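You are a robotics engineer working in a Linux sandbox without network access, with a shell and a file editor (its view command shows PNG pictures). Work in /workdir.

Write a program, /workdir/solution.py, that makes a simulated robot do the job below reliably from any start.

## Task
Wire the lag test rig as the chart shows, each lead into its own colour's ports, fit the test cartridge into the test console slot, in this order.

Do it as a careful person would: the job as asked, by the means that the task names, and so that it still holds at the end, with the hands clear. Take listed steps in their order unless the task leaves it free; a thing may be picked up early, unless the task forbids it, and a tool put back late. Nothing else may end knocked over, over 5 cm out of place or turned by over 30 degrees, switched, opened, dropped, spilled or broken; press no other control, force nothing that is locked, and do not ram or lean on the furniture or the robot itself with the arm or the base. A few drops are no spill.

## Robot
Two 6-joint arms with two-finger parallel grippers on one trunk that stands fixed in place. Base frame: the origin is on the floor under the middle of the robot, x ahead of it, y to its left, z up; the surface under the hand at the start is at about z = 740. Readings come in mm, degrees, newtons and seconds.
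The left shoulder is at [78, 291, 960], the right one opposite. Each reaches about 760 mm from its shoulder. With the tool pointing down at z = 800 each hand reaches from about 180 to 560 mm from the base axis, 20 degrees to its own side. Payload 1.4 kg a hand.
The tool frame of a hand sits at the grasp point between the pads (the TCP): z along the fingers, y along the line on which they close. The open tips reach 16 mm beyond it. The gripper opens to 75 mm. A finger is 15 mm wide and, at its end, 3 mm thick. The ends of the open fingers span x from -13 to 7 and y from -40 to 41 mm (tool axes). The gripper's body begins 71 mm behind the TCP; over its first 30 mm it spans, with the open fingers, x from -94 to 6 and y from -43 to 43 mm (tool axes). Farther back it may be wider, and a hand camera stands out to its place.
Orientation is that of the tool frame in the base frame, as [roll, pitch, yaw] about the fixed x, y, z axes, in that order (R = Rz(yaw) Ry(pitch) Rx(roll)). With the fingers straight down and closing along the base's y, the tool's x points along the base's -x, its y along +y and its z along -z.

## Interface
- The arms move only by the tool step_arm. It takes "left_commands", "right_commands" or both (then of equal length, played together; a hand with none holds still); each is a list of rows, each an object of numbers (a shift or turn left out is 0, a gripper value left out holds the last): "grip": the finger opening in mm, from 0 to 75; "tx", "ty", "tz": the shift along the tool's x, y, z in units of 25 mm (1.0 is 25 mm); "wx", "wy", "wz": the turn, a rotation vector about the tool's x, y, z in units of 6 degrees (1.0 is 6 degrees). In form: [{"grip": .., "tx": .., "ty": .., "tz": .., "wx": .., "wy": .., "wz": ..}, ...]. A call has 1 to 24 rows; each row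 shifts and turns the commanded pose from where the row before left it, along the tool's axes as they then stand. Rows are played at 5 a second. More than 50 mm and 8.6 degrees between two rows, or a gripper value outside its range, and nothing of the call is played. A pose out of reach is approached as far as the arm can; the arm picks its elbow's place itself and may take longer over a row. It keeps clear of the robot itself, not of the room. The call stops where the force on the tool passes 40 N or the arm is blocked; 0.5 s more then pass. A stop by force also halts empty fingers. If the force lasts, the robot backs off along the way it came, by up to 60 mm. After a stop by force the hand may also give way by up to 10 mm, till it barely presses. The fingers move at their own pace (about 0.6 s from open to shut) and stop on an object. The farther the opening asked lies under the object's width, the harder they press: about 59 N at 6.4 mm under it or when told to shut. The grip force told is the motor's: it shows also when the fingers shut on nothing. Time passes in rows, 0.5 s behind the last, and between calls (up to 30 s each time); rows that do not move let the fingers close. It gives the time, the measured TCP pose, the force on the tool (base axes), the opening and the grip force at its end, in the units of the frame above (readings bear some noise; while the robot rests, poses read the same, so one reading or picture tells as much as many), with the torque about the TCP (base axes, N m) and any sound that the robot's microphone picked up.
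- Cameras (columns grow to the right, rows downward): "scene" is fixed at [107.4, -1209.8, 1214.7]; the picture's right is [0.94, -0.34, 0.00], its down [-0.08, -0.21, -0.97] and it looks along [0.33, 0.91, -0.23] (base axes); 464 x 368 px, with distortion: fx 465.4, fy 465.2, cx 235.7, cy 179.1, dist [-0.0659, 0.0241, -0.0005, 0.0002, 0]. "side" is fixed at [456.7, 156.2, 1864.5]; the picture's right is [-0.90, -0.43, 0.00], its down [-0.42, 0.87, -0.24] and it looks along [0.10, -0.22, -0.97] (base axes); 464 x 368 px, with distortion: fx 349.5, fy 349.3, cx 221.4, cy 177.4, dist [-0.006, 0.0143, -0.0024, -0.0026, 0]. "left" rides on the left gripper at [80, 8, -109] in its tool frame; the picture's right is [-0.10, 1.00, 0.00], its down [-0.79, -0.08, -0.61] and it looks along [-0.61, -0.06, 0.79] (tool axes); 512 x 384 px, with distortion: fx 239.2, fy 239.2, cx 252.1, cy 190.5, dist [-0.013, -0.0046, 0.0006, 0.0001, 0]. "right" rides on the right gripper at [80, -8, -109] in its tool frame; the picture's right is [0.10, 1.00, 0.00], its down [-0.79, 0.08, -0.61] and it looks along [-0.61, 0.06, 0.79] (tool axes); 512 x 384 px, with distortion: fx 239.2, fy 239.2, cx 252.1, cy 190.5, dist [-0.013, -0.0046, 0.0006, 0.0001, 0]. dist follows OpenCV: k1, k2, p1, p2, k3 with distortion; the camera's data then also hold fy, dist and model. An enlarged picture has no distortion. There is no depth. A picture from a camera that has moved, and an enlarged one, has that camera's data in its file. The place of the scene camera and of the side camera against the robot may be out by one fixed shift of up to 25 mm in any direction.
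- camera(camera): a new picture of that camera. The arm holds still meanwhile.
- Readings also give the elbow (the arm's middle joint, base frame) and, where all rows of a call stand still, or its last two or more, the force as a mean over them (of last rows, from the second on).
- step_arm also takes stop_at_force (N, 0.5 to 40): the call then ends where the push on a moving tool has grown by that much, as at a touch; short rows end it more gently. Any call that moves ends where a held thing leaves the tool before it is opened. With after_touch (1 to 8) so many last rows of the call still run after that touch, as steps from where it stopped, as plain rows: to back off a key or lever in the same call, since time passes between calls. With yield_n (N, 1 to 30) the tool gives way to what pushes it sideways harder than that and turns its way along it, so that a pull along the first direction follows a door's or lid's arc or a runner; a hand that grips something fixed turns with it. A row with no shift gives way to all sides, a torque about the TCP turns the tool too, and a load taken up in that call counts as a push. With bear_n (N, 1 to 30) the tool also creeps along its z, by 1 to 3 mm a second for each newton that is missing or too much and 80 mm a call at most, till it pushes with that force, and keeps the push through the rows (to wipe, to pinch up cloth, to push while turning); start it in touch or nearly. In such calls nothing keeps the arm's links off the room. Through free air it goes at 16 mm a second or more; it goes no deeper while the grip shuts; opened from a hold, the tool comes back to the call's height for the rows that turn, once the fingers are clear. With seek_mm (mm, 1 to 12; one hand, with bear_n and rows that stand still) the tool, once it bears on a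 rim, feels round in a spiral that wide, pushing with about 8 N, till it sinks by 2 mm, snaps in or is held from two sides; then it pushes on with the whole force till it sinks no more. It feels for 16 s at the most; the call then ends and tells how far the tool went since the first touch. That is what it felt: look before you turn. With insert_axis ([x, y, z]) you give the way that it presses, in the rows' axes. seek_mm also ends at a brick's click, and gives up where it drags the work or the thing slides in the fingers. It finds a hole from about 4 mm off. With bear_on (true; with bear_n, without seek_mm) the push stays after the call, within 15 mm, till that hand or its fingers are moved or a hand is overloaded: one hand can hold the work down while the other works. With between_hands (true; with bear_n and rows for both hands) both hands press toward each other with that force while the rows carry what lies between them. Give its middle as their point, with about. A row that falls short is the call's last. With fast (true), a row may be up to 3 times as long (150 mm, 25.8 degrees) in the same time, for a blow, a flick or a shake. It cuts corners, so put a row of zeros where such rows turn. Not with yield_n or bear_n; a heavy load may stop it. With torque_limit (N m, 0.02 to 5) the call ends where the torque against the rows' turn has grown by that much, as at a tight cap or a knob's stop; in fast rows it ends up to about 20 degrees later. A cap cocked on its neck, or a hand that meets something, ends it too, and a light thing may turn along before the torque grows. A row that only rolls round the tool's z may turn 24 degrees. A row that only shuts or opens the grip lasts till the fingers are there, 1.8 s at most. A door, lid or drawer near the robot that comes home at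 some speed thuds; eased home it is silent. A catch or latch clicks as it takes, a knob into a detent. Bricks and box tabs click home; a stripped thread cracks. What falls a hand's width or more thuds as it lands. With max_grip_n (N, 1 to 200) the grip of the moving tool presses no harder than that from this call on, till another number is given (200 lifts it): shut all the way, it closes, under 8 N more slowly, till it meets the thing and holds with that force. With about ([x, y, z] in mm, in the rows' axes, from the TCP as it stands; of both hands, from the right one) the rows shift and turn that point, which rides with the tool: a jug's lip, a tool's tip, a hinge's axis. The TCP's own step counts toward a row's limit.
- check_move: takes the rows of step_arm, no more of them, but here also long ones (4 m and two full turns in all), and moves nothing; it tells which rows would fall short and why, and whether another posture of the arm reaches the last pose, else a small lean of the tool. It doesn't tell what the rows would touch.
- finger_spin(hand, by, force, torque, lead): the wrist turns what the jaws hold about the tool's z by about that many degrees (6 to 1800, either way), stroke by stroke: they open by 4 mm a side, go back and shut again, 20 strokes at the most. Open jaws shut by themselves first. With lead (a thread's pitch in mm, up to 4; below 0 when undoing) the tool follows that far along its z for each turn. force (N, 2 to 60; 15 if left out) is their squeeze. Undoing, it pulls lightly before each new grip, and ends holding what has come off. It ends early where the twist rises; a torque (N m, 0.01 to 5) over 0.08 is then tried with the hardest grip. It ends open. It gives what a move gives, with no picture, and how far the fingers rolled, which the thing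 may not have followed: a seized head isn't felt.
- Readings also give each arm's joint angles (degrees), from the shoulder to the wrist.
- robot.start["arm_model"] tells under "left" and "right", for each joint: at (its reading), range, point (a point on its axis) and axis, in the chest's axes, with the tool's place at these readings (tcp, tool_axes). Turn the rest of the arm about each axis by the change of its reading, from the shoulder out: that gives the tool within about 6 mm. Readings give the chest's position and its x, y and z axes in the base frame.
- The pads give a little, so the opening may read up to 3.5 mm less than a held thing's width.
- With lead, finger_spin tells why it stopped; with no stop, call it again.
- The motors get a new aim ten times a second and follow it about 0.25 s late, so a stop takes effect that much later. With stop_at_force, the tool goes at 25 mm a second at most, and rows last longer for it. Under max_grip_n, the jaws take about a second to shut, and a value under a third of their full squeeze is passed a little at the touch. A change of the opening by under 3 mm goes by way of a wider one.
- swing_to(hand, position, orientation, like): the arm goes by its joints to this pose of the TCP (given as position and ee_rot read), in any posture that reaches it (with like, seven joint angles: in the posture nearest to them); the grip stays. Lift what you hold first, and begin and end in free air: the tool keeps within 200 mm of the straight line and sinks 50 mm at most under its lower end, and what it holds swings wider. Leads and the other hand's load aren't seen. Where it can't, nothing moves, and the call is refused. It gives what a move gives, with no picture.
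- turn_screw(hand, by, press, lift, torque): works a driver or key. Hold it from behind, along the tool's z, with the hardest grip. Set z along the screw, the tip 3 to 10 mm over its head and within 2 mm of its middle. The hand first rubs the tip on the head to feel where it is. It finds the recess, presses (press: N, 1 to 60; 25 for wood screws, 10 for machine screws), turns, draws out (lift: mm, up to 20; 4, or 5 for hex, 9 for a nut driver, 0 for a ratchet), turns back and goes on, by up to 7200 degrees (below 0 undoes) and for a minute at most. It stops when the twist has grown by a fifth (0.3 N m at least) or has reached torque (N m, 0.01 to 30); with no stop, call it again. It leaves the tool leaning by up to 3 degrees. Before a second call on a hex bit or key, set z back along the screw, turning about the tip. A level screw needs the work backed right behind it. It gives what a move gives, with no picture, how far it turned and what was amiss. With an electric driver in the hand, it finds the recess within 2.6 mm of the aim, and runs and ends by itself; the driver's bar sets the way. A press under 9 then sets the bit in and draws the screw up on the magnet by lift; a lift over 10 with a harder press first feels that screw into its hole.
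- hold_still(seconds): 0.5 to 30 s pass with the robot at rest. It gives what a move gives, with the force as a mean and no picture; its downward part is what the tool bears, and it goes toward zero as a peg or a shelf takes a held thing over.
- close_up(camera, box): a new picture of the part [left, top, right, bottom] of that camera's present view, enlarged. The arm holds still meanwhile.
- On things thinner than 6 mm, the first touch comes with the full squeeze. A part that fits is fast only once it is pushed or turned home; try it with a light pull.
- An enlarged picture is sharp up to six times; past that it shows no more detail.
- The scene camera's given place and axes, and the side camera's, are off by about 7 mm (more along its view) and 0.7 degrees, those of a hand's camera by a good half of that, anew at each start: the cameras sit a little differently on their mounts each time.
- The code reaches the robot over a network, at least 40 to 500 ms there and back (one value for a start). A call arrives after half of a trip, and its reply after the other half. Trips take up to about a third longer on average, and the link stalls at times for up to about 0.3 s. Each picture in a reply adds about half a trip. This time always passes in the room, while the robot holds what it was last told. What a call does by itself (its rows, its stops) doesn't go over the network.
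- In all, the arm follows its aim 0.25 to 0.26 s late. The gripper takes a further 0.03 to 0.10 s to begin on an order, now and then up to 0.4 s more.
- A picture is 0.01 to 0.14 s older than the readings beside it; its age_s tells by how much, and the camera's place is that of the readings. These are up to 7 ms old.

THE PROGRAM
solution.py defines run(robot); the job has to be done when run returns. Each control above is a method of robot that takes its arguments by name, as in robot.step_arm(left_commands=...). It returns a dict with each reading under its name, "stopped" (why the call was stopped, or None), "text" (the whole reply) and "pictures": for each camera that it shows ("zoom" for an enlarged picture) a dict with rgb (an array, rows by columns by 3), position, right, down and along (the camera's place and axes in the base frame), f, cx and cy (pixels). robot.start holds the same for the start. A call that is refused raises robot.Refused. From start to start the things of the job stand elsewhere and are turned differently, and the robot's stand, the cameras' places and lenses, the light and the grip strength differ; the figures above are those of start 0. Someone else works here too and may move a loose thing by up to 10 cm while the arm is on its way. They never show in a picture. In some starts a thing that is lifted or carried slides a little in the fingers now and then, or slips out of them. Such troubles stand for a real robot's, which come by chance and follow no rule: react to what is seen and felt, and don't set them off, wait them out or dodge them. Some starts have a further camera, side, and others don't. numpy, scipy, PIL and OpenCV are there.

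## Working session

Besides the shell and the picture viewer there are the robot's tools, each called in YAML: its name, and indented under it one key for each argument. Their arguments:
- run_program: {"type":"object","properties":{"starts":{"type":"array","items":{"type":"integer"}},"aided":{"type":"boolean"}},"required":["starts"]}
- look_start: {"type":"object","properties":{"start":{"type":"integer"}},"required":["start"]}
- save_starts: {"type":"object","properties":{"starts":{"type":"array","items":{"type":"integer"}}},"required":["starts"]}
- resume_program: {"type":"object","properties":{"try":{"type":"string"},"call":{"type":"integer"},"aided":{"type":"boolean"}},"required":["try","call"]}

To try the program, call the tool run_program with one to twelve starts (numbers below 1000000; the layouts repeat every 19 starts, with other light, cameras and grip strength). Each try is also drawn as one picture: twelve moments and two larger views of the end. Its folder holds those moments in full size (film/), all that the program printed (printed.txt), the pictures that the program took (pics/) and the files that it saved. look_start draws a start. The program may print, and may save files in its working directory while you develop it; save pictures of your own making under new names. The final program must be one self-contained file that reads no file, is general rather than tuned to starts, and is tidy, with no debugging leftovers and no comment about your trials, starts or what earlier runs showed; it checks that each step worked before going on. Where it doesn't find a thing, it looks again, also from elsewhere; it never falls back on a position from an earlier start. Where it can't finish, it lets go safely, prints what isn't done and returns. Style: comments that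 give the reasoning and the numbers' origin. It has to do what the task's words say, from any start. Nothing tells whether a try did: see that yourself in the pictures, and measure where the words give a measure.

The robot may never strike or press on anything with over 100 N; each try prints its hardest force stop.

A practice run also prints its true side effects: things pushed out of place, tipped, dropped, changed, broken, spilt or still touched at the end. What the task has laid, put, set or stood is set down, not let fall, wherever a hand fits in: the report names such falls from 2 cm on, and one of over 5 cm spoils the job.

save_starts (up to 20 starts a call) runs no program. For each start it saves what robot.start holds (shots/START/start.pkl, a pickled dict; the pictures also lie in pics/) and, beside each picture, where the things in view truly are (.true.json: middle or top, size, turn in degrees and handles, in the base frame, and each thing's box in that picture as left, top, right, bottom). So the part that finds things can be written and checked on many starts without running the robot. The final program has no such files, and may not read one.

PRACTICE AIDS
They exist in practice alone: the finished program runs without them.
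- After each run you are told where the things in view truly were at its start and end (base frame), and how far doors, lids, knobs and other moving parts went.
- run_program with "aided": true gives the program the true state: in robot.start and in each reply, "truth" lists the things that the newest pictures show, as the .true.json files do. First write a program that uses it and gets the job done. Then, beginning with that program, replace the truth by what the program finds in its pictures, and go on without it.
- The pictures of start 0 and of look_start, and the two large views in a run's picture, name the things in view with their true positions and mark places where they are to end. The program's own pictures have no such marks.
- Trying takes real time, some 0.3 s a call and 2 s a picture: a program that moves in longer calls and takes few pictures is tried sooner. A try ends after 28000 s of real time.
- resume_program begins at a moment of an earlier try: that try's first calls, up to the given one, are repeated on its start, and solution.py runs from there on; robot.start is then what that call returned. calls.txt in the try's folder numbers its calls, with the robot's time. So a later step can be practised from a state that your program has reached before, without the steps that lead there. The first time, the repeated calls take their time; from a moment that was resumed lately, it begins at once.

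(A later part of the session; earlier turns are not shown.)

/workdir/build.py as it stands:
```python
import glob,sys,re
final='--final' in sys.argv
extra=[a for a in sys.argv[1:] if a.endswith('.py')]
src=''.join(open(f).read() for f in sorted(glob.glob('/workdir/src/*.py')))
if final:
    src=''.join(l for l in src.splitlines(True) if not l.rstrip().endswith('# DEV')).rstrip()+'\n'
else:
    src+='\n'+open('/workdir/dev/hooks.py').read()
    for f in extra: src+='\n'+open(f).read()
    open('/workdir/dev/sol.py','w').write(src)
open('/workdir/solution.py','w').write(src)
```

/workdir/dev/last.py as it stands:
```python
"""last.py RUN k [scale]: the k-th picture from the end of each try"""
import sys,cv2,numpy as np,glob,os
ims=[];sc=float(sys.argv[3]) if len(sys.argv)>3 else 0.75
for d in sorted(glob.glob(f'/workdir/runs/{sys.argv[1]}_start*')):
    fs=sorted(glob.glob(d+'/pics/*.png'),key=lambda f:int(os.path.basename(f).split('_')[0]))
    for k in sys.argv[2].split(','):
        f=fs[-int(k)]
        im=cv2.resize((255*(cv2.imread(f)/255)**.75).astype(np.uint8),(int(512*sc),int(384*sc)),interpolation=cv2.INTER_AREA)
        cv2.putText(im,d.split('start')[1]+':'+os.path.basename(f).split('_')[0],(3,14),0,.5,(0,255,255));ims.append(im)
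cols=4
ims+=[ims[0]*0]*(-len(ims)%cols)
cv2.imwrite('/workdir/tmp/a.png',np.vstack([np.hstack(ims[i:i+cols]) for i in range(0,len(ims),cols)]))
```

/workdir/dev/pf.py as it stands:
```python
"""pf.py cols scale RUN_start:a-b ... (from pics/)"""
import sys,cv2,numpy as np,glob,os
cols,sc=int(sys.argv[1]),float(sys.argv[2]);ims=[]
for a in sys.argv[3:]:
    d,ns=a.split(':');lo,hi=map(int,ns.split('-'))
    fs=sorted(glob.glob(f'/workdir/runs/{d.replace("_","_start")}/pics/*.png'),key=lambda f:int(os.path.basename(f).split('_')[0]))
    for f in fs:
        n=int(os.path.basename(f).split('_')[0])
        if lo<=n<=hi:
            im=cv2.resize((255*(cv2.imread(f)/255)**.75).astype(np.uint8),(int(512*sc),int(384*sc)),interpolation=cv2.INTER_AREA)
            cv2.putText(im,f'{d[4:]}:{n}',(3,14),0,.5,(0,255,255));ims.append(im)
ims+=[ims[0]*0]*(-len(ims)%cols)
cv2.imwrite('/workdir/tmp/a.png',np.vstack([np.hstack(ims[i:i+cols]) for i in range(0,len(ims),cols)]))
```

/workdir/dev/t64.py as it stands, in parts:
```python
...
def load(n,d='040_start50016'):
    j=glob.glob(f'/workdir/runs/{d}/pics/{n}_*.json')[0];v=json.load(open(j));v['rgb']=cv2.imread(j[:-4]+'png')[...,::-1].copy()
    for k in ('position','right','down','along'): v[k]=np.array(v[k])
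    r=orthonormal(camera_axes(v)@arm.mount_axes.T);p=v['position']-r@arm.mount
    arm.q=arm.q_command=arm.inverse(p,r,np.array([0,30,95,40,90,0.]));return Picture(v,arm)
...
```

```bash
cd /workdir; cat runs/046_start50016/log.txt; python3 dev/pf.py 3 0.7 046_50016:0-9999; python3 build.py --final; python3 dev/lint.py; cp solution.py final_v3.py; cp -r src src_v8; diff final_v2.py final_v3.py | head -150
```

```text
[12]   align [-6.09 -6.09] 0.0 0.0
[12] seat [-0.88  0.72  0.48 -0.01 -0.51 -0.32] 0.82 [0.28 0.13 0.13 0.16 0.31 0.32]
[15] SOUND heard snap
[15] press 6 [ 2.28  1.05 -0.18] snap [ 2.5 -0.6  9. ]
[16] press 10 [ 2.1   1.56 -0.23] snap [ 0.5 -0.9 14.4]
[20]   align [-5.85 -5.85] 0.0 0.0
[20] seat [-0.7  -0.17 -0.57 -0.13 -0.33 -0.38] 0.81 [0.24 0.13 0.13 0.16 0.27 0.3 ]
[21] END real 53.01 cpu 0.84
unused global PIN
unused global COLLAR
unused global RELIEF
UNDEFINED attempt trouble
default never overridden __init__ loose
2238 lines; over 120: []
2137c2137
<         start, angle = arm.at_rest, CARRY_AT[2] * np.radians(lean) / norm(arm.jacobian(arm.q)[:3, 3])
---
>         start, lever, upright = arm.at_rest, norm(arm.jacobian(arm.q)[:3, 3]), CARRY_AT[2] * np.radians(lean)
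2140c2140,2141
<         for slack, share in ((5, 0.5), (12, 1.0)):
---
>         # The nearer finger does the tipping, so at the last it has to cross its 6 mm of slack as well.
>         for slack, ways in ((5, [upright / 2]), (12, upright + np.linspace(0, 6, 4))):
2142c2143
<             arm.play([start - (share * angle + FRICTION) * wrist])
---
>             arm.play([start - (way / lever + FRICTION) * wrist for way in ways])
2146c2147
<         """How high the cartridge's foot is over the slot's floor, seen from the front."""
---
>         """Seen from the front: the foot's height over the slot's floor, and the lean away from the robot."""
2154,2155c2155,2158
<         fit = max((Fit([(picture, picture.clear(1))], seated, cartridge_outline, [0, 0, z, 0, 0, 0],
<                        [0.7, 1, 4, 2, 3, 0.5], 3) for z in (0, 4, 8)), key=Fit.share)
---
>         # It has slid down, or it perches on the rim's chamfer, 7 mm up, where it can lean by 13 degrees.
>         fit = max((Fit([(picture, picture.clear(1))], seated, cartridge_outline, [0, 0, z, 0, lean, 0],
>                        [0.7, 1, 4, 2, 3, 0.5], 3) for z, lean in [(0, 0), (4, 0), (8, 0), (7, -13), (7, 13)]),
>                   key=Fit.share)
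2159c2162
<         return fit.values[2]
---
>         return fit.values[[2, 4]]
2161,2164c2164,2165
<     def press_home(self):
<         """Press on its top with the shut fingers till it snaps in; before that it stands 1.4 mm higher."""
<         arm, before = self.arm, self.seat()
<         top = self.rig.world(SLOT_AT + (HEIGHT + before) * Z)
---
>     def point_at(self, target, height):
>         """Bring the shut fingers' tip from the front to that height over a target; returns the hand's pose."""
2166,2167c2167,2168
<             over, axes = putting(FINGERTIP, top + 20 * Z, hand_axes(pitch))
<             if arm.reaches(over + 10 * X, axes):
---
>             over, axes = putting(FINGERTIP, target + height * Z, hand_axes(pitch))
>             if self.arm.reaches(over + 10 * X, axes):
2169c2170,2186
<         arm.move((over - 70 * X, axes), (over, axes), grip=1, step=20, rest=3)
---
>         self.arm.move((over - 70 * X, axes), (over, axes), grip=1, step=20, rest=3)
>         return over, axes
> 
>     def tip_upright(self, height, lean):
>         """Push a leaning cartridge's top edge from the side till it slides down; from above it would topple."""
>         # 12 mm over their tip the fingers are 16 mm deep, about a middle 3 mm farther out. Ending
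>         # 13 mm off, they push 3 mm past upright, which is under 1 N for the soft wrist.
>         beside, end = (self.rig.world(SLOT_AT + [np.sign(lean) * x - 3, 0, HEIGHT + height - 12]) for x in (42, 13))
>         over, axes = self.point_at(beside, 32)
>         self.arm.move(putting(FINGERTIP, beside, axes), step=8)
>         self.arm.move(putting(FINGERTIP, end, axes), step=2.5, rest=3)
>         self.arm.move(putting(FINGERTIP, beside, axes), (over, axes), (over - 70 * X, axes), step=12)
> 
>     def press_home(self, height):
>         """Press on its top with the shut fingers till it snaps in; before that it stands 1.4 mm higher."""
>         arm, top = self.arm, self.rig.world(SLOT_AT + (HEIGHT + height) * Z)
>         over, axes = self.point_at(top, 20)
2173c2190,2191
<             if "snap" in arm.heard and force >= 10:
---
>             slid_off = (top - arm.where(FINGERTIP))[2] > height + 10
>             if slid_off or "snap" in arm.heard and force >= 10:
2176,2177c2194,2195
<         arm.shift([-3, 0, 25], [-70, 0, 30], step=12)
<         self.home = self.seat() < (2 if "snap" in arm.heard else min(before - 0.9, 1))
---
>         arm.move((over, axes), (over + [-70, 0, 10], axes), step=12)
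>         self.home = self.seat()[0] < (2 if "snap" in arm.heard else min(height - 0.9, 1))
2185c2203,2209
<         self.press_home()
---
>         height, lean = self.seat()
>         if abs(lean) > 3:                       # in the slot itself it has 2 degrees of play
>             self.tip_upright(height, lean)
>             height, lean = self.seat()
>         if abs(lean) > 3:
>             raise Failed("the cartridge still leans in the slot's mouth")
>         self.press_home(height)
```

View /workdir/tmp/a.png

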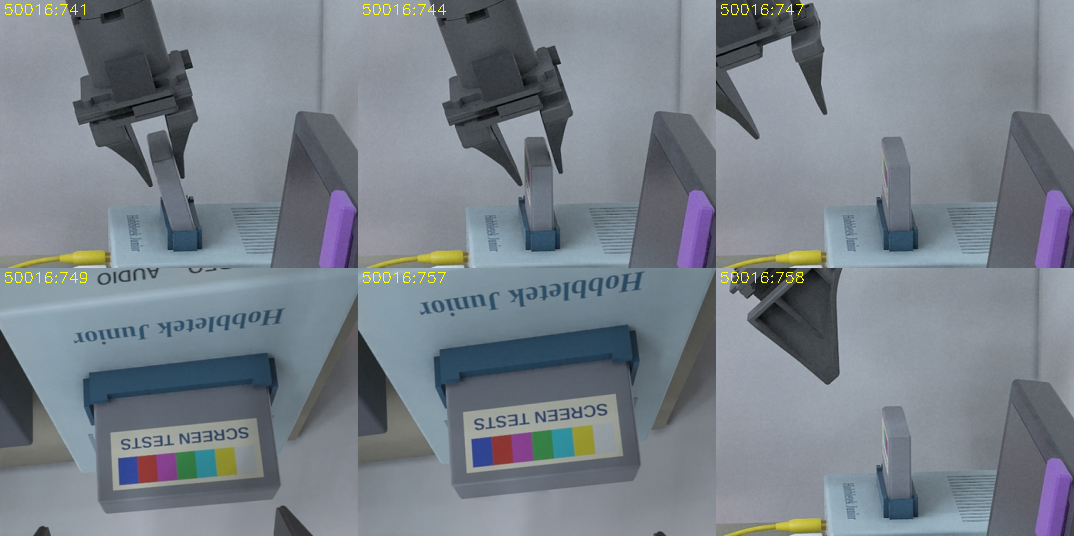

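run_program:
  starts: [60003,60004,60006,60009,60010,60012,60013,60020,60002,60005,60014,60016]

```text
start 60003: the program ran to its end; ended at 968 s after 606 calls; force stops 0; side effects: none; picture: runs/047_start60003/film.png
truly, at the start (base frame, mm): yellow lead middle [363.0, 225.0, 743.0]; yellow plug middle [478.0, 224.0, 746.0], turned -102.0 degrees; yellow plug middle [468.0, 179.0, 746.0], turned -102.0 degrees; white lead middle [385.0, 330.0, 743.0]; white plug middle [482.0, 387.0, 746.0], turned -70.0 degrees; white plug middle [498.0, 344.0, 746.0], turned -70.0 degrees; green lead middle [308.0, 5.0, 745.0]; green plug middle [421.0, 25.0, 746.0], turned -84.0 degrees; green plug middle [418.0, -16.0, 746.0], turned -95.0 degrees; blue lead middle [390.0, 22.0, 744.0]; blue plug middle [488.0, 79.0, 746.0], turned -72.0 degrees; blue plug middle [505.0, 36.0, 746.0], turned -73.0 degrees; red lead middle [272.0, -57.0, 743.0]; red plug middle [384.0, -74.0, 746.0], turned -107.0 degrees; red plug middle [371.0, -115.0, 746.0], turned -110.0 degrees; black lead middle [252.0, -216.0, 743.0]
truly, at the end (base frame, mm): yellow lead middle [441.0, 268.0, 756.0]; yellow plug middle [548.0, 338.0, 770.0], turned -90.0 degrees; yellow plug middle [548.0, 203.0, 770.0], turned -89.0 degrees; white lead middle [443.0, 250.0, 755.0]; white plug middle [548.0, 302.0, 770.0], turned -90.0 degrees; white plug middle [548.0, 169.0, 770.0], turned -90.0 degrees; green lead middle [441.0, 51.0, 757.0]; green plug middle [548.0, 119.0, 770.0], turned -90.0 degrees; green plug middle [548.0, -19.0, 770.0], turned -90.0 degrees; blue lead middle [441.0, 13.0, 755.0]; blue plug middle [548.0, 85.0, 770.0], turned -90.0 degrees; blue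 plug middle [548.0, -53.0, 770.0], turned -90.0 degrees; red lead middle [441.0, -15.0, 757.0]; red plug middle [548.0, 51.0, 770.0], turned -90.0 degrees; red plug middle [548.0, -87.0, 770.0], turned -90.0 degrees; black lead middle [439.0, -203.0, 756.0]
All leads are wired and the cartridge is fitted.

start 60004: the program ran to its end; ended at 1283 s after 749 calls; force stops 0; side effects: none; picture: runs/047_start60004/film.png
truly, at the start (base frame, mm): yellow lead middle [367.0, 194.0, 743.0]; yellow plug middle [479.0, 217.0, 746.0], turned -90.0 degrees; yellow plug middle [479.0, 171.0, 746.0], turned -90.0 degrees; white lead middle [403.0, 440.0, 738.0]; white plug middle [508.0, 393.0, 746.0], turned -126.0 degrees; white plug middle [480.0, 356.0, 746.0], turned -127.0 degrees; green lead middle [329.0, 43.0, 743.0]; green plug middle [443.0, 33.0, 746.0], turned -106.0 degrees; green plug middle [430.0, -11.0, 746.0], turned -106.0 degrees; blue lead middle [305.0, 133.0, 743.0]; blue plug middle [419.0, 130.0, 746.0], turned -103.0 degrees; blue plug middle [409.0, 85.0, 746.0], turned -103.0 degrees; red lead middle [357.0, -122.0, 744.0]; red plug middle [454.0, -65.0, 746.0], turned -71.0 degrees; red plug middle [469.0, -108.0, 746.0], turned -71.0 degrees; black lead middle [411.0, -368.0, 743.0]
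truly, at the end (base frame, mm): yellow lead middle [442.0, 259.0, 756.0]; yellow plug middle [547.0, 338.0, 770.0], turned -90.0 degrees; yellow plug middle [547.0, 203.0, 770.0], turned -90.0 degrees; white lead middle [440.0, 241.0, 756.0]; white plug middle [547.0, 302.0, 770.0], turned -91.0 degrees; white plug middle [548.0, 169.0, 770.0], turned -91.0 degrees; green lead middle [442.0, 45.0, 755.0]; green plug middle [548.0, 119.0, 770.0], turned -90.0 degrees; green plug middle [548.0, -19.0, 770.0], turned -90.0 degrees; blue lead middle [442.0, 29.0, 758.0]; blue plug middle [548.0, 85.0, 770.0], turned -90.0 degrees; blue plug middle [547.0, -53.0, 770.0], turned -90.0 degrees; red lead middle [441.0, -23.0, 756.0]; red plug middle [548.0, 51.0, 770.0], turned -90.0 degrees; red plug middle [548.0, -87.0, 770.0], turned -90.0 degrees; black lead middle [439.0, -212.0, 754.0]
next_plug: the fingers have shut beside the purple lead, or on more than it
All leads are wired and the cartridge is fitted.

start 60006: the program ran to its end; ended at 980 s after 622 calls; force stops 0; side effects: none; picture: runs/047_start60006/film.png
truly, at the start (base frame, mm): yellow lead middle [345.0, 174.0, 743.0]; yellow plug middle [454.0, 208.0, 746.0], turned -85.0 degrees; yellow plug middle [458.0, 162.0, 746.0], turned -85.0 degrees; white lead middle [364.0, 293.0, 743.0]; white plug middle [480.0, 304.0, 746.0], turned -102.0 degrees; white plug middle [471.0, 259.0, 746.0], turned -102.0 degrees; green lead middle [355.0, -45.0, 744.0]; green plug middle [465.0, 8.0, 746.0], turned -69.0 degrees; green plug middle [463.0, -45.0, 746.0], turned -75.0 degrees; blue lead middle [367.0, 60.0, 743.0]; blue plug middle [464.0, 120.0, 746.0], turned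 -69.0 degrees; blue plug middle [480.0, 77.0, 746.0], turned -69.0 degrees; red lead middle [303.0, -114.0, 743.0]; red plug middle [396.0, -47.0, 746.0], turned -71.0 degrees; red plug middle [419.0, -99.0, 746.0], turned -69.0 degrees; black lead middle [403.0, -374.0, 743.0]
truly, at the end (base frame, mm): yellow lead middle [443.0, 255.0, 757.0]; yellow plug middle [548.0, 338.0, 770.0], turned -90.0 degrees; yellow plug middle [548.0, 203.0, 770.0], turned -90.0 degrees; white lead middle [441.0, 237.0, 756.0]; white plug middle [547.0, 302.0, 770.0], turned -90.0 degrees; white plug middle [548.0, 169.0, 770.0], turned -90.0 degrees; green lead middle [441.0, 43.0, 757.0]; green plug middle [548.0, 119.0, 770.0], turned -89.0 degrees; green plug middle [548.0, -19.0, 770.0], turned -89.0 degrees; blue lead middle [442.0, 27.0, 755.0]; blue plug middle [548.0, 85.0, 770.0], turned -90.0 degrees; blue plug middle [548.0, -53.0, 770.0], turned -90.0 degrees; red lead middle [441.0, -18.0, 758.0]; red plug middle [548.0, 51.0, 770.0], turned -90.0 degrees; red plug middle [548.0, -87.0, 770.0], turned -90.0 degrees; black lead middle [440.0, -197.0, 756.0]
All leads are wired and the cartridge is fitted.

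start 60009: the program ran to its end; ended at 1192 s after 662 calls; force stops 0; side effects: none; picture: runs/047_start60009/film.png
truly, at the start (base frame, mm): yellow lead middle [333.0, 233.0, 744.0]; yellow plug middle [442.0, 244.0, 746.0], turned -89.0 degrees; yellow plug middle [447.0, 226.0, 746.0], turned -85.0 degrees; white lead middle [331.0, 292.0, 744.0]; white plug middle [431.0, 357.0, 746.0], turned -67.0 degrees; white plug middle [437.0, 313.0, 746.0], turned -65.0 degrees; green lead middle [296.0, 11.0, 743.0]; green plug middle [399.0, 61.0, 746.0], turned -76.0 degrees; green plug middle [411.0, 17.0, 746.0], turned -76.0 degrees; blue lead middle [383.0, 126.0, 743.0]; blue plug middle [492.0, 161.0, 746.0], turned -84.0 degrees; blue plug middle [497.0, 115.0, 746.0], turned -84.0 degrees; red lead middle [385.0, -84.0, 743.0]; red plug middle [480.0, -19.0, 746.0], turned -67.0 degrees; red plug middle [498.0, -61.0, 746.0], turned -67.0 degrees; black lead middle [335.0, -323.0, 743.0]
truly, at the end (base frame, mm): yellow lead middle [441.0, 328.0, 756.0]; yellow plug middle [548.0, 388.0, 770.0], turned -90.0 degrees; yellow plug middle [548.0, 253.0, 770.0], turned -90.0 degrees; white lead middle [455.0, 290.0, 760.0]; white plug middle [548.0, 352.0, 770.0], turned 89.0 degrees; white plug middle [548.0, 219.0, 770.0], turned 89.0 degrees; green lead middle [441.0, 94.0, 756.0]; green plug middle [548.0, 169.0, 770.0], turned -89.0 degrees; green plug middle [548.0, 31.0, 770.0], turned -89.0 degrees; blue lead middle [442.0, 79.0, 755.0]; blue plug middle [548.0, 135.0, 770.0], turned -90.0 degrees; blue plug middle [547.0, -3.0, 770.0], turned -90.0 degrees; red lead middle [440.0, 33.0, 757.0]; red plug middle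 [548.0, 101.0, 770.0], turned -89.0 degrees; red plug middle [548.0, -37.0, 770.0], turned -90.0 degrees; black lead middle [439.0, -153.0, 757.0]
All leads are wired and the cartridge is fitted.

start 60010: the program ran to its end; ended at 1196 s after 736 calls; force stops 0; side effects: none; picture: runs/047_start60010/film.png
truly, at the start (base frame, mm): yellow lead middle [370.0, 193.0, 743.0]; yellow plug middle [481.0, 219.0, 746.0], turned -88.0 degrees; yellow plug middle [482.0, 173.0, 746.0], turned -88.0 degrees; white lead middle [339.0, 310.0, 743.0]; white plug middle [447.0, 355.0, 746.0], turned -91.0 degrees; white plug middle [446.0, 309.0, 746.0], turned -91.0 degrees; green lead middle [330.0, 32.0, 743.0]; green plug middle [443.0, 19.0, 746.0], turned -108.0 degrees; green plug middle [429.0, -25.0, 746.0], turned -108.0 degrees; blue lead middle [384.0, 120.0, 743.0]; blue plug middle [497.0, 135.0, 746.0], turned -94.0 degrees; blue plug middle [494.0, 89.0, 746.0], turned -94.0 degrees; red lead middle [393.0, -138.0, 743.0]; red plug middle [479.0, -68.0, 746.0], turned -69.0 degrees; red plug middle [511.0, -116.0, 746.0], turned -66.0 degrees; black lead middle [399.0, -250.0, 743.0]
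truly, at the end (base frame, mm): yellow lead middle [444.0, 253.0, 756.0]; yellow plug middle [548.0, 338.0, 770.0], turned -90.0 degrees; yellow plug middle [548.0, 203.0, 770.0], turned -89.0 degrees; white lead middle [442.0, 231.0, 756.0]; white plug middle [548.0, 302.0, 770.0], turned -90.0 degrees; white plug middle [548.0, 169.0, 770.0], turned -90.0 degrees; green lead middle [442.0, 43.0, 757.0]; green plug middle [548.0, 119.0, 770.0], turned -89.0 degrees; green plug middle [548.0, -19.0, 770.0], turned -90.0 degrees; blue lead middle [442.0, 20.0, 758.0]; blue plug middle [547.0, 85.0, 770.0], turned -90.0 degrees; blue plug middle [548.0, -53.0, 770.0], turned -91.0 degrees; red lead middle [440.0, -18.0, 756.0]; red plug middle [548.0, 51.0, 770.0], turned -90.0 degrees; red plug middle [547.0, -87.0, 770.0], turned -90.0 degrees; black lead middle [441.0, -219.0, 762.0]
All leads are wired and the cartridge is fitted.

start 60012: the program ran to its end; ended at 1013 s after 642 calls; force stops 0; side effects: none; picture: runs/047_start60012/film.png
truly, at the start (base frame, mm): yellow lead middle [392.0, 116.0, 743.0]; yellow plug middle [495.0, 166.0, 746.0], turned -76.0 degrees; yellow plug middle [507.0, 121.0, 746.0], turned -76.0 degrees; white lead middle [373.0, 225.0, 743.0]; white plug middle [484.0, 253.0, 746.0], turned -88.0 degrees; white plug middle [486.0, 207.0, 746.0], turned -88.0 degrees; green lead middle [332.0, -35.0, 743.0]; green plug middle [444.0, -9.0, 746.0], turned -88.0 degrees; green plug middle [445.0, -55.0, 746.0], turned -88.0 degrees; blue lead middle [274.0, 151.0, 743.0]; blue plug middle [386.0, 177.0, 746.0], turned -88.0 degrees; blue plug middle [387.0, 130.0, 746.0], turned -90.0 degrees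; red lead middle [359.0, -168.0, 743.0]; red plug middle [467.0, -129.0, 746.0], turned -82.0 degrees; red plug middle [474.0, -174.0, 746.0], turned -82.0 degrees; black lead middle [395.0, -426.0, 743.0]
truly, at the end (base frame, mm): yellow lead middle [441.0, 209.0, 757.0]; yellow plug middle [548.0, 288.0, 770.0], turned -90.0 degrees; yellow plug middle [546.0, 153.0, 770.0], turned -90.0 degrees; white lead middle [441.0, 191.0, 756.0]; white plug middle [548.0, 252.0, 769.0], turned -90.0 degrees; white plug middle [548.0, 119.0, 770.0], turned -90.0 degrees; green lead middle [441.0, 1.0, 755.0]; green plug middle [548.0, 69.0, 770.0], turned -90.0 degrees; green plug middle [548.0, -69.0, 770.0], turned -90.0 degrees; blue lead middle [441.0, -37.0, 758.0]; blue plug middle [548.0, 35.0, 770.0], turned -90.0 degrees; blue plug middle [547.0, -103.0, 770.0], turned -90.0 degrees; red lead middle [441.0, -67.0, 756.0]; red plug middle [548.0, 1.0, 770.0], turned -89.0 degrees; red plug middle [548.0, -137.0, 770.0], turned -90.0 degrees; black lead middle [439.0, -257.0, 756.0]
All leads are wired and the cartridge is fitted.

start 60013: the program ran to its end; ended at 1123 s after 727 calls; force stops 0; side effects: none; picture: runs/047_start60013/film.png
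truly, at the start (base frame, mm): yellow lead middle [315.0, 249.0, 743.0]; yellow plug middle [426.0, 278.0, 746.0], turned -87.0 degrees; yellow plug middle [429.0, 232.0, 746.0], turned -87.0 degrees; white lead middle [400.0, 300.0, 743.0]; white plug middle [496.0, 306.0, 746.0], turned -74.0 degrees; white plug middle [508.0, 261.0, 746.0], turned -74.0 degrees; green lead middle [274.0, 85.0, 743.0]; green plug middle [388.0, 90.0, 746.0], turned -99.0 degrees; green plug middle [381.0, 44.0, 746.0], turned -99.0 degrees; blue lead middle [344.0, 152.0, 743.0]; blue plug middle [457.0, 175.0, 746.0], turned -90.0 degrees; blue plug middle [456.0, 129.0, 746.0], turned -90.0 degrees; red lead middle [383.0, -97.0, 743.0]; red plug middle [477.0, -32.0, 746.0], turned -67.0 degrees; red plug middle [495.0, -74.0, 746.0], turned -67.0 degrees; black lead middle [359.0, -290.0, 743.0]
truly, at the end (base frame, mm): yellow lead middle [441.0, 324.0, 756.0]; yellow plug middle [548.0, 388.0, 770.0], turned -90.0 degrees; yellow plug middle [548.0, 253.0, 770.0], turned -90.0 degrees; white lead middle [450.0, 310.0, 756.0]; white plug middle [548.0, 352.0, 770.0], turned -90.0 degrees; white plug middle [548.0, 219.0, 770.0], turned -90.0 degrees; green lead middle [445.0, 89.0, 755.0]; green plug middle [548.0, 169.0, 770.0], turned -89.0 degrees; green plug middle [548.0, 31.0, 770.0], turned -90.0 degrees; blue lead middle [441.0, 67.0, 757.0]; blue plug middle [548.0, 135.0, 770.0], turned -90.0 degrees; blue plug middle [548.0, -3.0, 770.0], turned -90.0 degrees; red lead middle [441.0, 31.0, 756.0]; red plug middle [548.0, 101.0, 770.0], turned -89.0 degrees; red plug middle [548.0, -37.0, 770.0], turned -90.0 degrees; black lead middle [439.0, -155.0, 755.0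]
All leads are wired and the cartridge is fitted.

start 60020: the program ran to its end; ended at 1301 s after 799 calls; force stops 0; side effects: none; picture: runs/047_start60020/film.png
truly, at the start (base frame, mm): yellow lead middle [394.0, 154.0, 743.0]; yellow plug middle [500.0, 197.0, 746.0], turned -79.0 degrees; yellow plug middle [508.0, 152.0, 746.0], turned -79.0 degrees; white lead middle [383.0, 333.0, 743.0]; white plug middle [500.0, 323.0, 746.0], turned -124.0 degrees; white plug middle [474.0, 286.0, 746.0], turned -124.0 degrees; green lead middle [357.0, -3.0, 744.0]; green plug middle [466.0, 8.0, 746.0], turned -97.0 degrees; green plug middle [472.0, -34.0, 746.0], turned -96.0 degrees; blue lead middle [361.0, 52.0, 744.0]; blue plug middle [474.0, 100.0, 746.0], turned -75.0 degrees; blue plug middle [463.0, 62.0, 746.0], turned -66.0 degrees; red lead middle [314.0, -128.0, 743.0]; red plug middle [415.0, -75.0, 746.0], turned -74.0 degrees; red plug middle [428.0, -119.0, 746.0], turned -74.0 degrees; black lead middle [387.0, -323.0, 743.0]
truly, at the end (base frame, mm): yellow lead middle [452.0, 262.0, 758.0]; yellow plug middle [548.0, 203.0, 770.0], turned -90.0 degrees; yellow plug middle [548.0, 338.0, 770.0], turned -90.0 degrees; white lead middle [442.0, 223.0, 757.0]; white plug middle [548.0, 302.0, 770.0], turned -90.0 degrees; white plug middle [548.0, 169.0, 770.0], turned -90.0 degrees; green lead middle [441.0, 53.0, 756.0]; green plug middle [548.0, 119.0, 770.0], turned -90.0 degrees; green plug middle [548.0, -19.0, 770.0], turned -91.0 degrees; blue lead middle [441.0, 15.0, 756.0]; blue plug middle [548.0, 85.0, 770.0], turned -90.0 degrees; blue plug middle [548.0, -53.0, 770.0], turned -90.0 degrees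; red lead middle [440.0, -17.0, 757.0]; red plug middle [548.0, 51.0, 770.0], turned -89.0 degrees; red plug middle [548.0, -87.0, 770.0], turned -90.0 degrees; black lead middle [438.0, -206.0, 755.0]
next_plug: the fingers have shut beside the green lead, or on more than it
All leads are wired and the cartridge is fitted.

start 60002: the program ran to its end; ended at 926 s after 597 calls; force stops 0; side effects: none; picture: runs/047_start60002/film.png
truly, at the start (base frame, mm): yellow lead middle [377.0, 153.0, 743.0]; yellow plug middle [491.0, 167.0, 746.0], turned -95.0 degrees; yellow plug middle [487.0, 121.0, 746.0], turned -95.0 degrees; white lead middle [371.0, 224.0, 743.0]; white plug middle [483.0, 251.0, 746.0], turned -88.0 degrees; white plug middle [484.0, 205.0, 746.0], turned -88.0 degrees; green lead middle [341.0, -64.0, 743.0]; green plug middle [452.0, -37.0, 746.0], turned -88.0 degrees; green plug middle [453.0, -83.0, 746.0], turned -88.0 degrees; blue lead middle [329.0, 40.0, 743.0]; blue plug middle [443.0, 50.0, 746.0], turned -96.0 degrees; blue plug middle [437.0, 5.0, 746.0], turned -96.0 degrees; red lead middle [289.0, -178.0, 743.0]; red plug middle [397.0, -139.0, 746.0], turned -82.0 degrees; red plug middle [403.0, -185.0, 746.0], turned -82.0 degrees; black lead middle [360.0, -364.0, 743.0]
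truly, at the end (base frame, mm): yellow lead middle [442.0, 208.0, 757.0]; yellow plug middle [548.0, 288.0, 770.0], turned -90.0 degrees; yellow plug middle [548.0, 153.0, 770.0], turned -90.0 degrees; white lead middle [441.0, 192.0, 756.0]; white plug middle [548.0, 252.0, 770.0], turned -91.0 degrees; white plug middle [548.0, 119.0, 770.0], turned -90.0 degrees; green lead middle [441.0, -6.0, 756.0]; green plug middle [548.0, 69.0, 770.0], turned -89.0 degrees; green plug middle [548.0, -69.0, 770.0], turned -90.0 degrees; blue lead middle [442.0, -21.0, 755.0]; blue plug middle [548.0, 35.0, 770.0], turned -90.0 degrees; blue plug middle [548.0, -103.0, 770.0], turned -91.0 degrees; red lead middle [441.0, -66.0, 757.0]; red plug middle [548.0, 1.0, 770.0], turned -90.0 degrees; red plug middle [548.0, -137.0, 770.0], turned -90.0 degrees; black lead middle [439.0, -259.0, 756.0]
All leads are wired and the cartridge is fitted.

start 60005: the program ran to its end; ended at 1165 s after 762 calls; force stops 0; side effects: none; picture: runs/047_start60005/film.png
truly, at the start (base frame, mm): yellow lead middle [322.0, 145.0, 743.0]; yellow plug middle [418.0, 207.0, 746.0], turned -69.0 degrees; yellow plug middle [435.0, 164.0, 746.0], turned -69.0 degrees; white lead middle [349.0, 359.0, 743.0]; white plug middle [455.0, 316.0, 746.0], turned -124.0 degrees; white plug middle [429.0, 278.0, 746.0], turned -124.0 degrees; green lead middle [350.0, -4.0, 744.0]; green plug middle [461.0, 12.0, 746.0], turned -89.0 degrees; green plug middle [463.0, -32.0, 746.0], turned -94.0 degrees; blue lead middle [398.0, 37.0, 743.0]; blue plug middle [496.0, 97.0, 746.0], turned -70.0 degrees; blue plug middle [511.0, 52.0, 746.0], turned -71.0 degrees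; red lead middle [391.0, -86.0, 743.0]; red plug middle [503.0, -64.0, 746.0], turned -91.0 degrees; red plug middle [502.0, -110.0, 746.0], turned -91.0 degrees; black lead middle [386.0, -292.0, 743.0]
truly, at the end (base frame, mm): yellow lead middle [442.0, 264.0, 756.0]; yellow plug middle [548.0, 338.0, 770.0], turned -90.0 degrees; yellow plug middle [548.0, 203.0, 770.0], turned -89.0 degrees; white lead middle [442.0, 246.0, 755.0]; white plug middle [548.0, 302.0, 770.0], turned -90.0 degrees; white plug middle [548.0, 169.0, 770.0], turned -90.0 degrees; green lead middle [441.0, 40.0, 757.0]; green plug middle [548.0, 119.0, 770.0], turned -89.0 degrees; green plug middle [547.0, -19.0, 770.0], turned -89.0 degrees; blue lead middle [442.0, 22.0, 756.0]; blue plug middle [548.0, 85.0, 770.0], turned -90.0 degrees; blue plug middle [547.0, -53.0, 770.0], turned -91.0 degrees; red lead middle [440.0, -16.0, 757.0]; red plug middle [547.0, 51.0, 770.0], turned -90.0 degrees; red plug middle [547.0, -87.0, 770.0], turned -90.0 degrees; black lead middle [439.0, -204.0, 756.0]
fit: the cartridge lands sooner than it should
All leads are wired and the cartridge is fitted.

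start 60014: the program ran to its end; ended at 1376 s after 739 calls; force stops 0; side effects: none; picture: runs/047_start60014/film.png
truly, at the start (base frame, mm): yellow lead middle [268.0, 214.0, 743.0]; yellow plug middle [377.0, 250.0, 746.0], turned -83.0 degrees; yellow plug middle [382.0, 205.0, 746.0], turned -83.0 degrees; white lead middle [259.0, 296.0, 743.0]; white plug middle [362.0, 347.0, 746.0], turned -75.0 degrees; white plug middle [373.0, 302.0, 746.0], turned -75.0 degrees; green lead middle [268.0, 95.0, 743.0]; green plug middle [381.0, 79.0, 746.0], turned -110.0 degrees; green plug middle [365.0, 35.0, 746.0], turned -110.0 degrees; blue lead middle [348.0, 143.0, 743.0]; blue plug middle [462.0, 140.0, 746.0], turned -103.0 degrees; blue plug middle [452.0, 95.0, 746.0], turned -103.0 degrees; red lead middle [284.0, -9.0, 743.0]; red plug middle [397.0, -28.0, 746.0], turned -111.0 degrees; red plug middle [380.0, -71.0, 746.0], turned -111.0 degrees; black lead middle [357.0, -341.0, 743.0]
truly, at the end (base frame, mm): yellow lead middle [391.0, 323.0, 757.0]; yellow plug middle [498.0, 388.0, 770.0], turned -90.0 degrees; yellow plug middle [498.0, 253.0, 770.0], turned -90.0 degrees; white lead middle [392.0, 280.0, 753.0]; white plug middle [498.0, 352.0, 770.0], turned -90.0 degrees; white plug middle [498.0, 219.0, 770.0], turned -90.0 degrees; green lead middle [392.0, 89.0, 757.0]; green plug middle [498.0, 169.0, 770.0], turned -89.0 degrees; green plug middle [498.0, 31.0, 770.0], turned -90.0 degrees; blue lead middle [392.0, 73.0, 756.0]; blue plug middle [498.0, 135.0, 770.0], turned -89.0 degrees; blue plug middle [498.0, -3.0, 770.0], turned -91.0 degrees; red lead middle [390.0, 33.0, 759.0]; red plug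 middle [498.0, 101.0, 770.0], turned -89.0 degrees; red plug middle [498.0, -37.0, 770.0], turned -90.0 degrees; black lead middle [389.0, -154.0, 757.0]
All leads are wired and the cartridge is fitted.

start 60016: the program ran to its end; ended at 1100 s after 698 calls; force stops 0; side effects: none; picture: runs/047_start60016/film.png
truly, at the start (base frame, mm): yellow lead middle [326.0, 186.0, 743.0]; yellow plug middle [440.0, 195.0, 746.0], turned -97.0 degrees; yellow plug middle [434.0, 149.0, 746.0], turned -97.0 degrees; white lead middle [404.0, 306.0, 743.0]; white plug middle [507.0, 355.0, 746.0], turned -76.0 degrees; white plug middle [518.0, 310.0, 746.0], turned -76.0 degrees; green lead middle [320.0, 7.0, 743.0]; green plug middle [429.0, -3.0, 746.0], turned -105.0 degrees; green plug middle [430.0, -26.0, 746.0], turned -99.0 degrees; blue lead middle [378.0, 66.0, 743.0]; blue plug middle [489.0, 100.0, 746.0], turned -84.0 degrees; blue plug middle [491.0, 55.0, 746.0], turned -87.0 degrees; red lead middle [281.0, -121.0, 743.0]; red plug middle [385.0, -75.0, 746.0], turned -76.0 degrees; red plug middle [396.0, -120.0, 746.0], turned -77.0 degrees; black lead middle [404.0, -324.0, 743.0]
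truly, at the end (base frame, mm): yellow lead middle [442.0, 266.0, 757.0]; yellow plug middle [548.0, 338.0, 770.0], turned -90.0 degrees; yellow plug middle [548.0, 203.0, 770.0], turned -89.0 degrees; white lead middle [443.0, 250.0, 755.0]; white plug middle [548.0, 302.0, 770.0], turned -90.0 degrees; white plug middle [548.0, 169.0, 770.0], turned -90.0 degrees; green lead middle [442.0, 38.0, 757.0]; green plug middle [548.0, 119.0, 770.0], turned -89.0 degrees; green plug middle [548.0, -19.0, 770.0], turned -90.0 degrees; blue lead middle [441.0, 22.0, 756.0]; blue plug middle [547.0, 85.0, 770.0], turned -89.0 degrees; blue plug middle [548.0, -53.0, 770.0], turned -91.0 degrees; red lead middle [440.0, -16.0, 758.0]; red plug middle [548.0, 51.0, 770.0], turned -90.0 degrees; red plug middle [548.0, -87.0, 770.0], turned -91.0 degrees; black lead middle [440.0, -197.0, 756.0]
All leads are wired and the cartridge is fitted.
```

```bash
cd /workdir; python3 dev/last.py 047 1 0.75; cp tmp/a.png tmp/b.png
cat > dev/ends.py <<'E'
"""ends.py RUN: the last wide picture that shows the orange meter, and (c.png) the picture of the left ports"""
import sys,cv2,numpy as np,glob,os,json
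ims=[]
for d in sorted(glob.glob(f'/workdir/runs/{sys.argv[1]}_start*')):
    fs=sorted(glob.glob(d+'/pics/*.png'),key=lambda f:int(os.path.basename(f).split('_')[0]))
    wide=[f for f in fs if 400<json.load(open(f[:-3]+'json'))['f']<470]
    f=wide[-12];print(d[-5:],[os.path.basename(w).split('_')[0] for w in wide[-12:]])
    im=cv2.resize((255*(cv2.imread(f)/255)**.7).astype(np.uint8),(512,384))[130:330]
    cv2.putText(im,d.split('start')[1]+':'+os.path.basename(f).split('_')[0],(3,14),0,.5,(0,255,255));ims.append(im)
cv2.imwrite('/workdir/tmp/a.png',np.vstack([np.hstack(ims[i:i+3]) for i in range(0,len(ims),3)]))
E
python3 dev/ends.py 047
```

```text
60002 ['590', '592', '594', '596', '598', '600', '603', '605', '607', '609', '612', '614']
60003 ['598', '601', '603', '605', '607', '609', '612', '614', '616', '618', '620', '622']
60004 ['747', '749', '751', '754', '756', '758', '761', '763', '765', '767', '769', '771']
60005 ['723', '725', '727', '729', '731', '733', '736', '738', '740', '742', '744', '746']
60006 ['615', '617', '619', '622', '624', '626', '629', '631', '633', '635', '637', '639']
60009 ['661', '663', '665', '667', '669', '671', '674', '676', '678', '680', '682', '684']
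60010 ['732', '734', '736', '739', '741', '743', '746', '748', '750', '752', '754', '756']
60012 ['640', '642', '644', '646', '648', '650', '653', '656', '658', '660', '662', '664']
60013 ['723', '725', '727', '729', '731', '733', '736', '738', '740', '743', '745', '747']
60014 ['739', '741', '743', '745', '747', '749', '752', '754', '756', '758', '760', '762']
60016 ['692', '694', '697', '699', '701', '703', '706', '708', '710', '712', '714', '716']
60020 ['797', '799', '801', '803', '805', '807', '810', '812', '814', '816', '818', '820']
```

View /workdir/tmp/a.png

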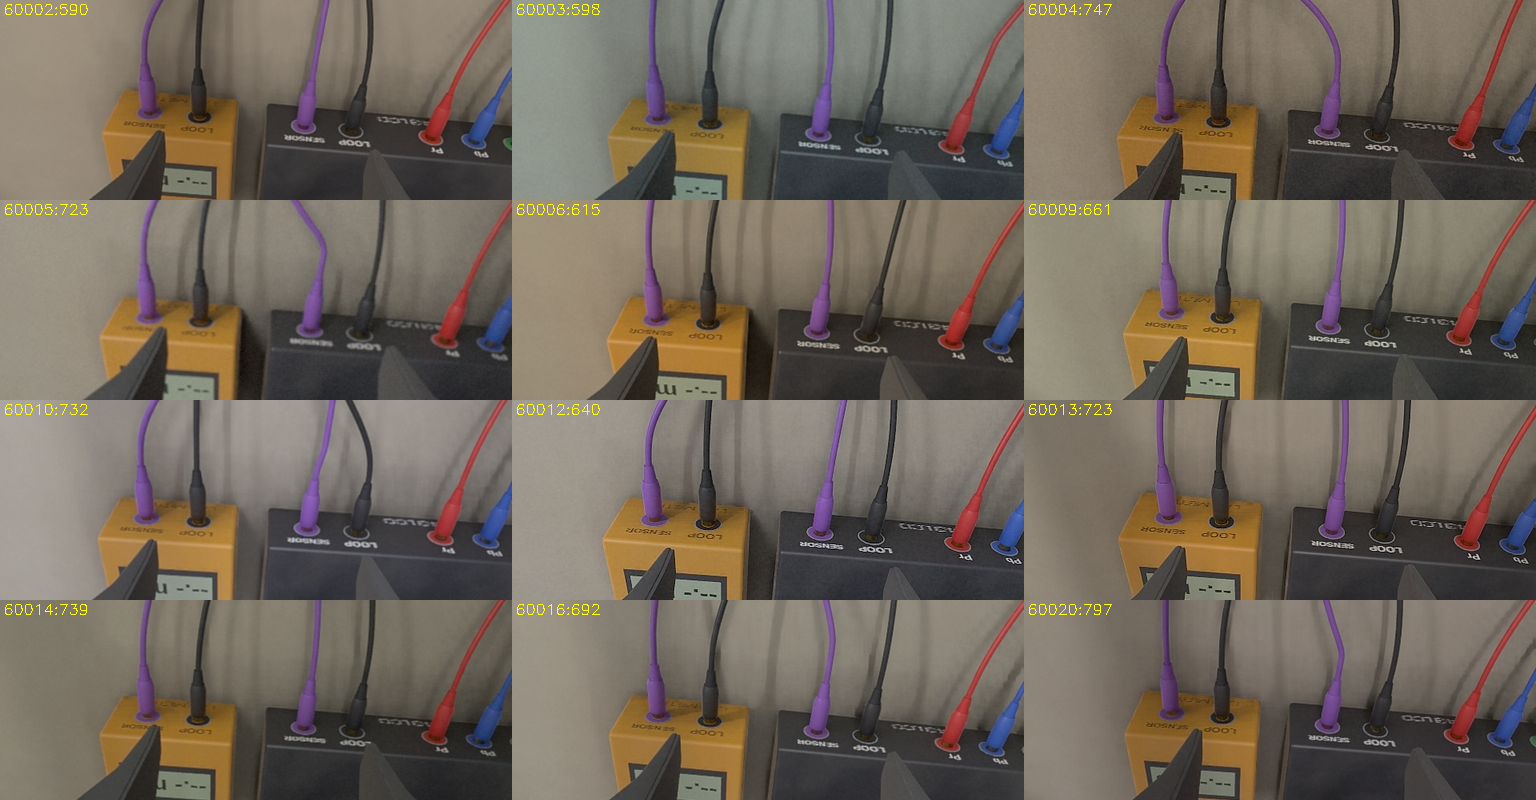

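View /workdir/tmp/b.png

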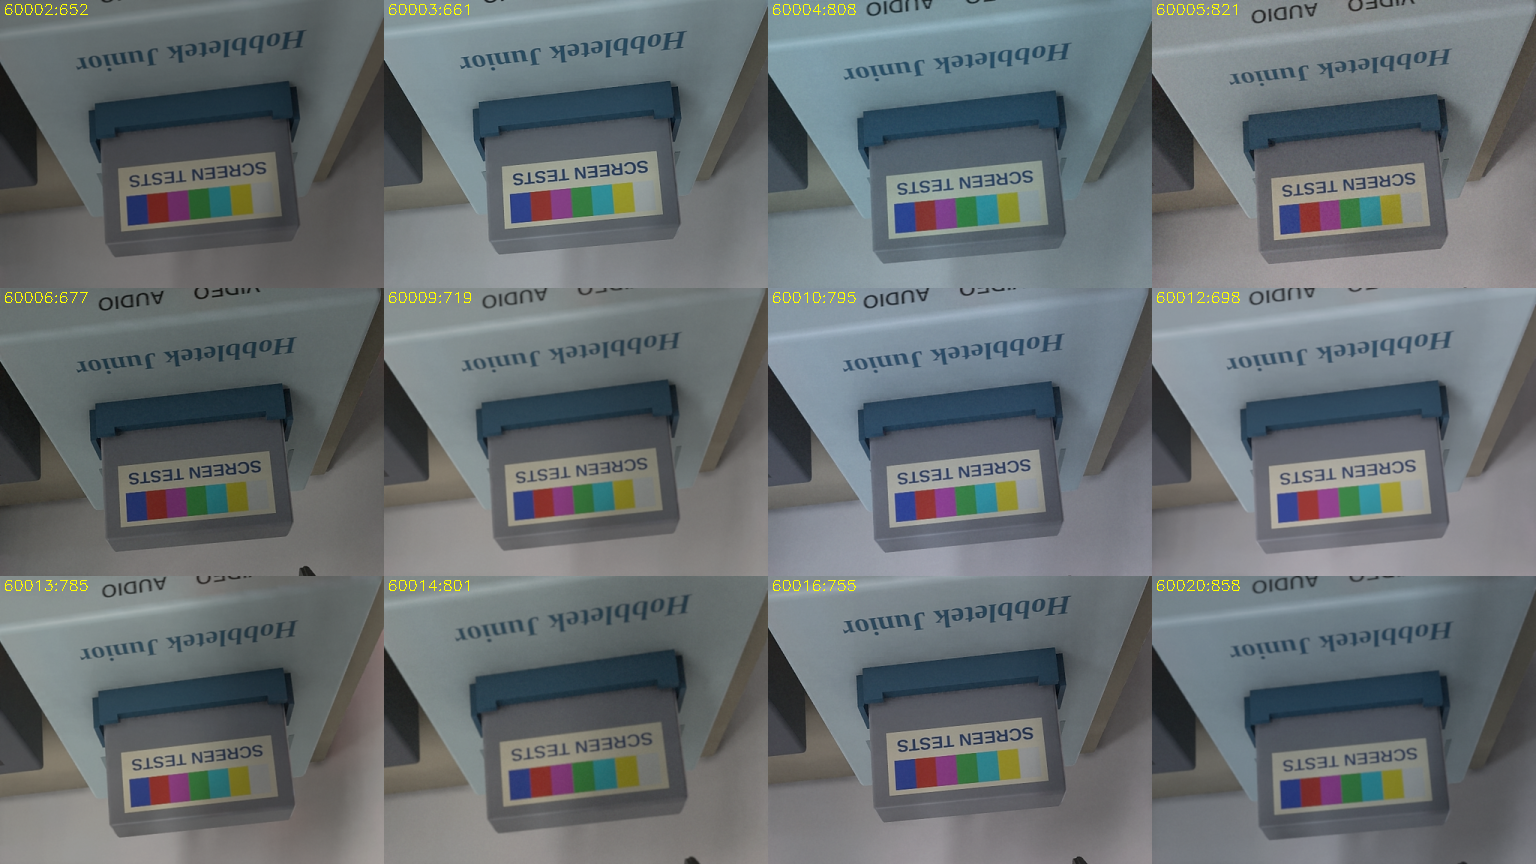

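```bash
cd /workdir; python3 - <<'E'
import cv2,glob,numpy as np
ims=[]
for n in (660,662,664):
    im=(255*(cv2.imread(glob.glob(f'runs/047_start60012/pics/{n}_*.png')[0])/255)**.75).astype(np.uint8)
    ims.append(cv2.resize(im[150:320],None,fx=3,fy=3,interpolation=cv2.INTER_CUBIC)[:, :1500])
cv2.imwrite('tmp/a.png',np.vstack(ims))
E
cmp solution.py final_v3.py && echo same; grep -n -i "DEV\b\|debug\|trial\|earlier run\|start [0-9]\|open(\|pickle" solution.py; grep -h "CHECK" runs/03[2-9]_*/log.txt | awk '$4!="None"{print int($4*2)/2}' | sort -n | uniq -c
```

```text
same
      1 6.5
      1 8
      1 10
      1 11.5
      3 12
     31 12.5
    115 13
    208 13.5
    123 14
     41 14.5
      7 15
```

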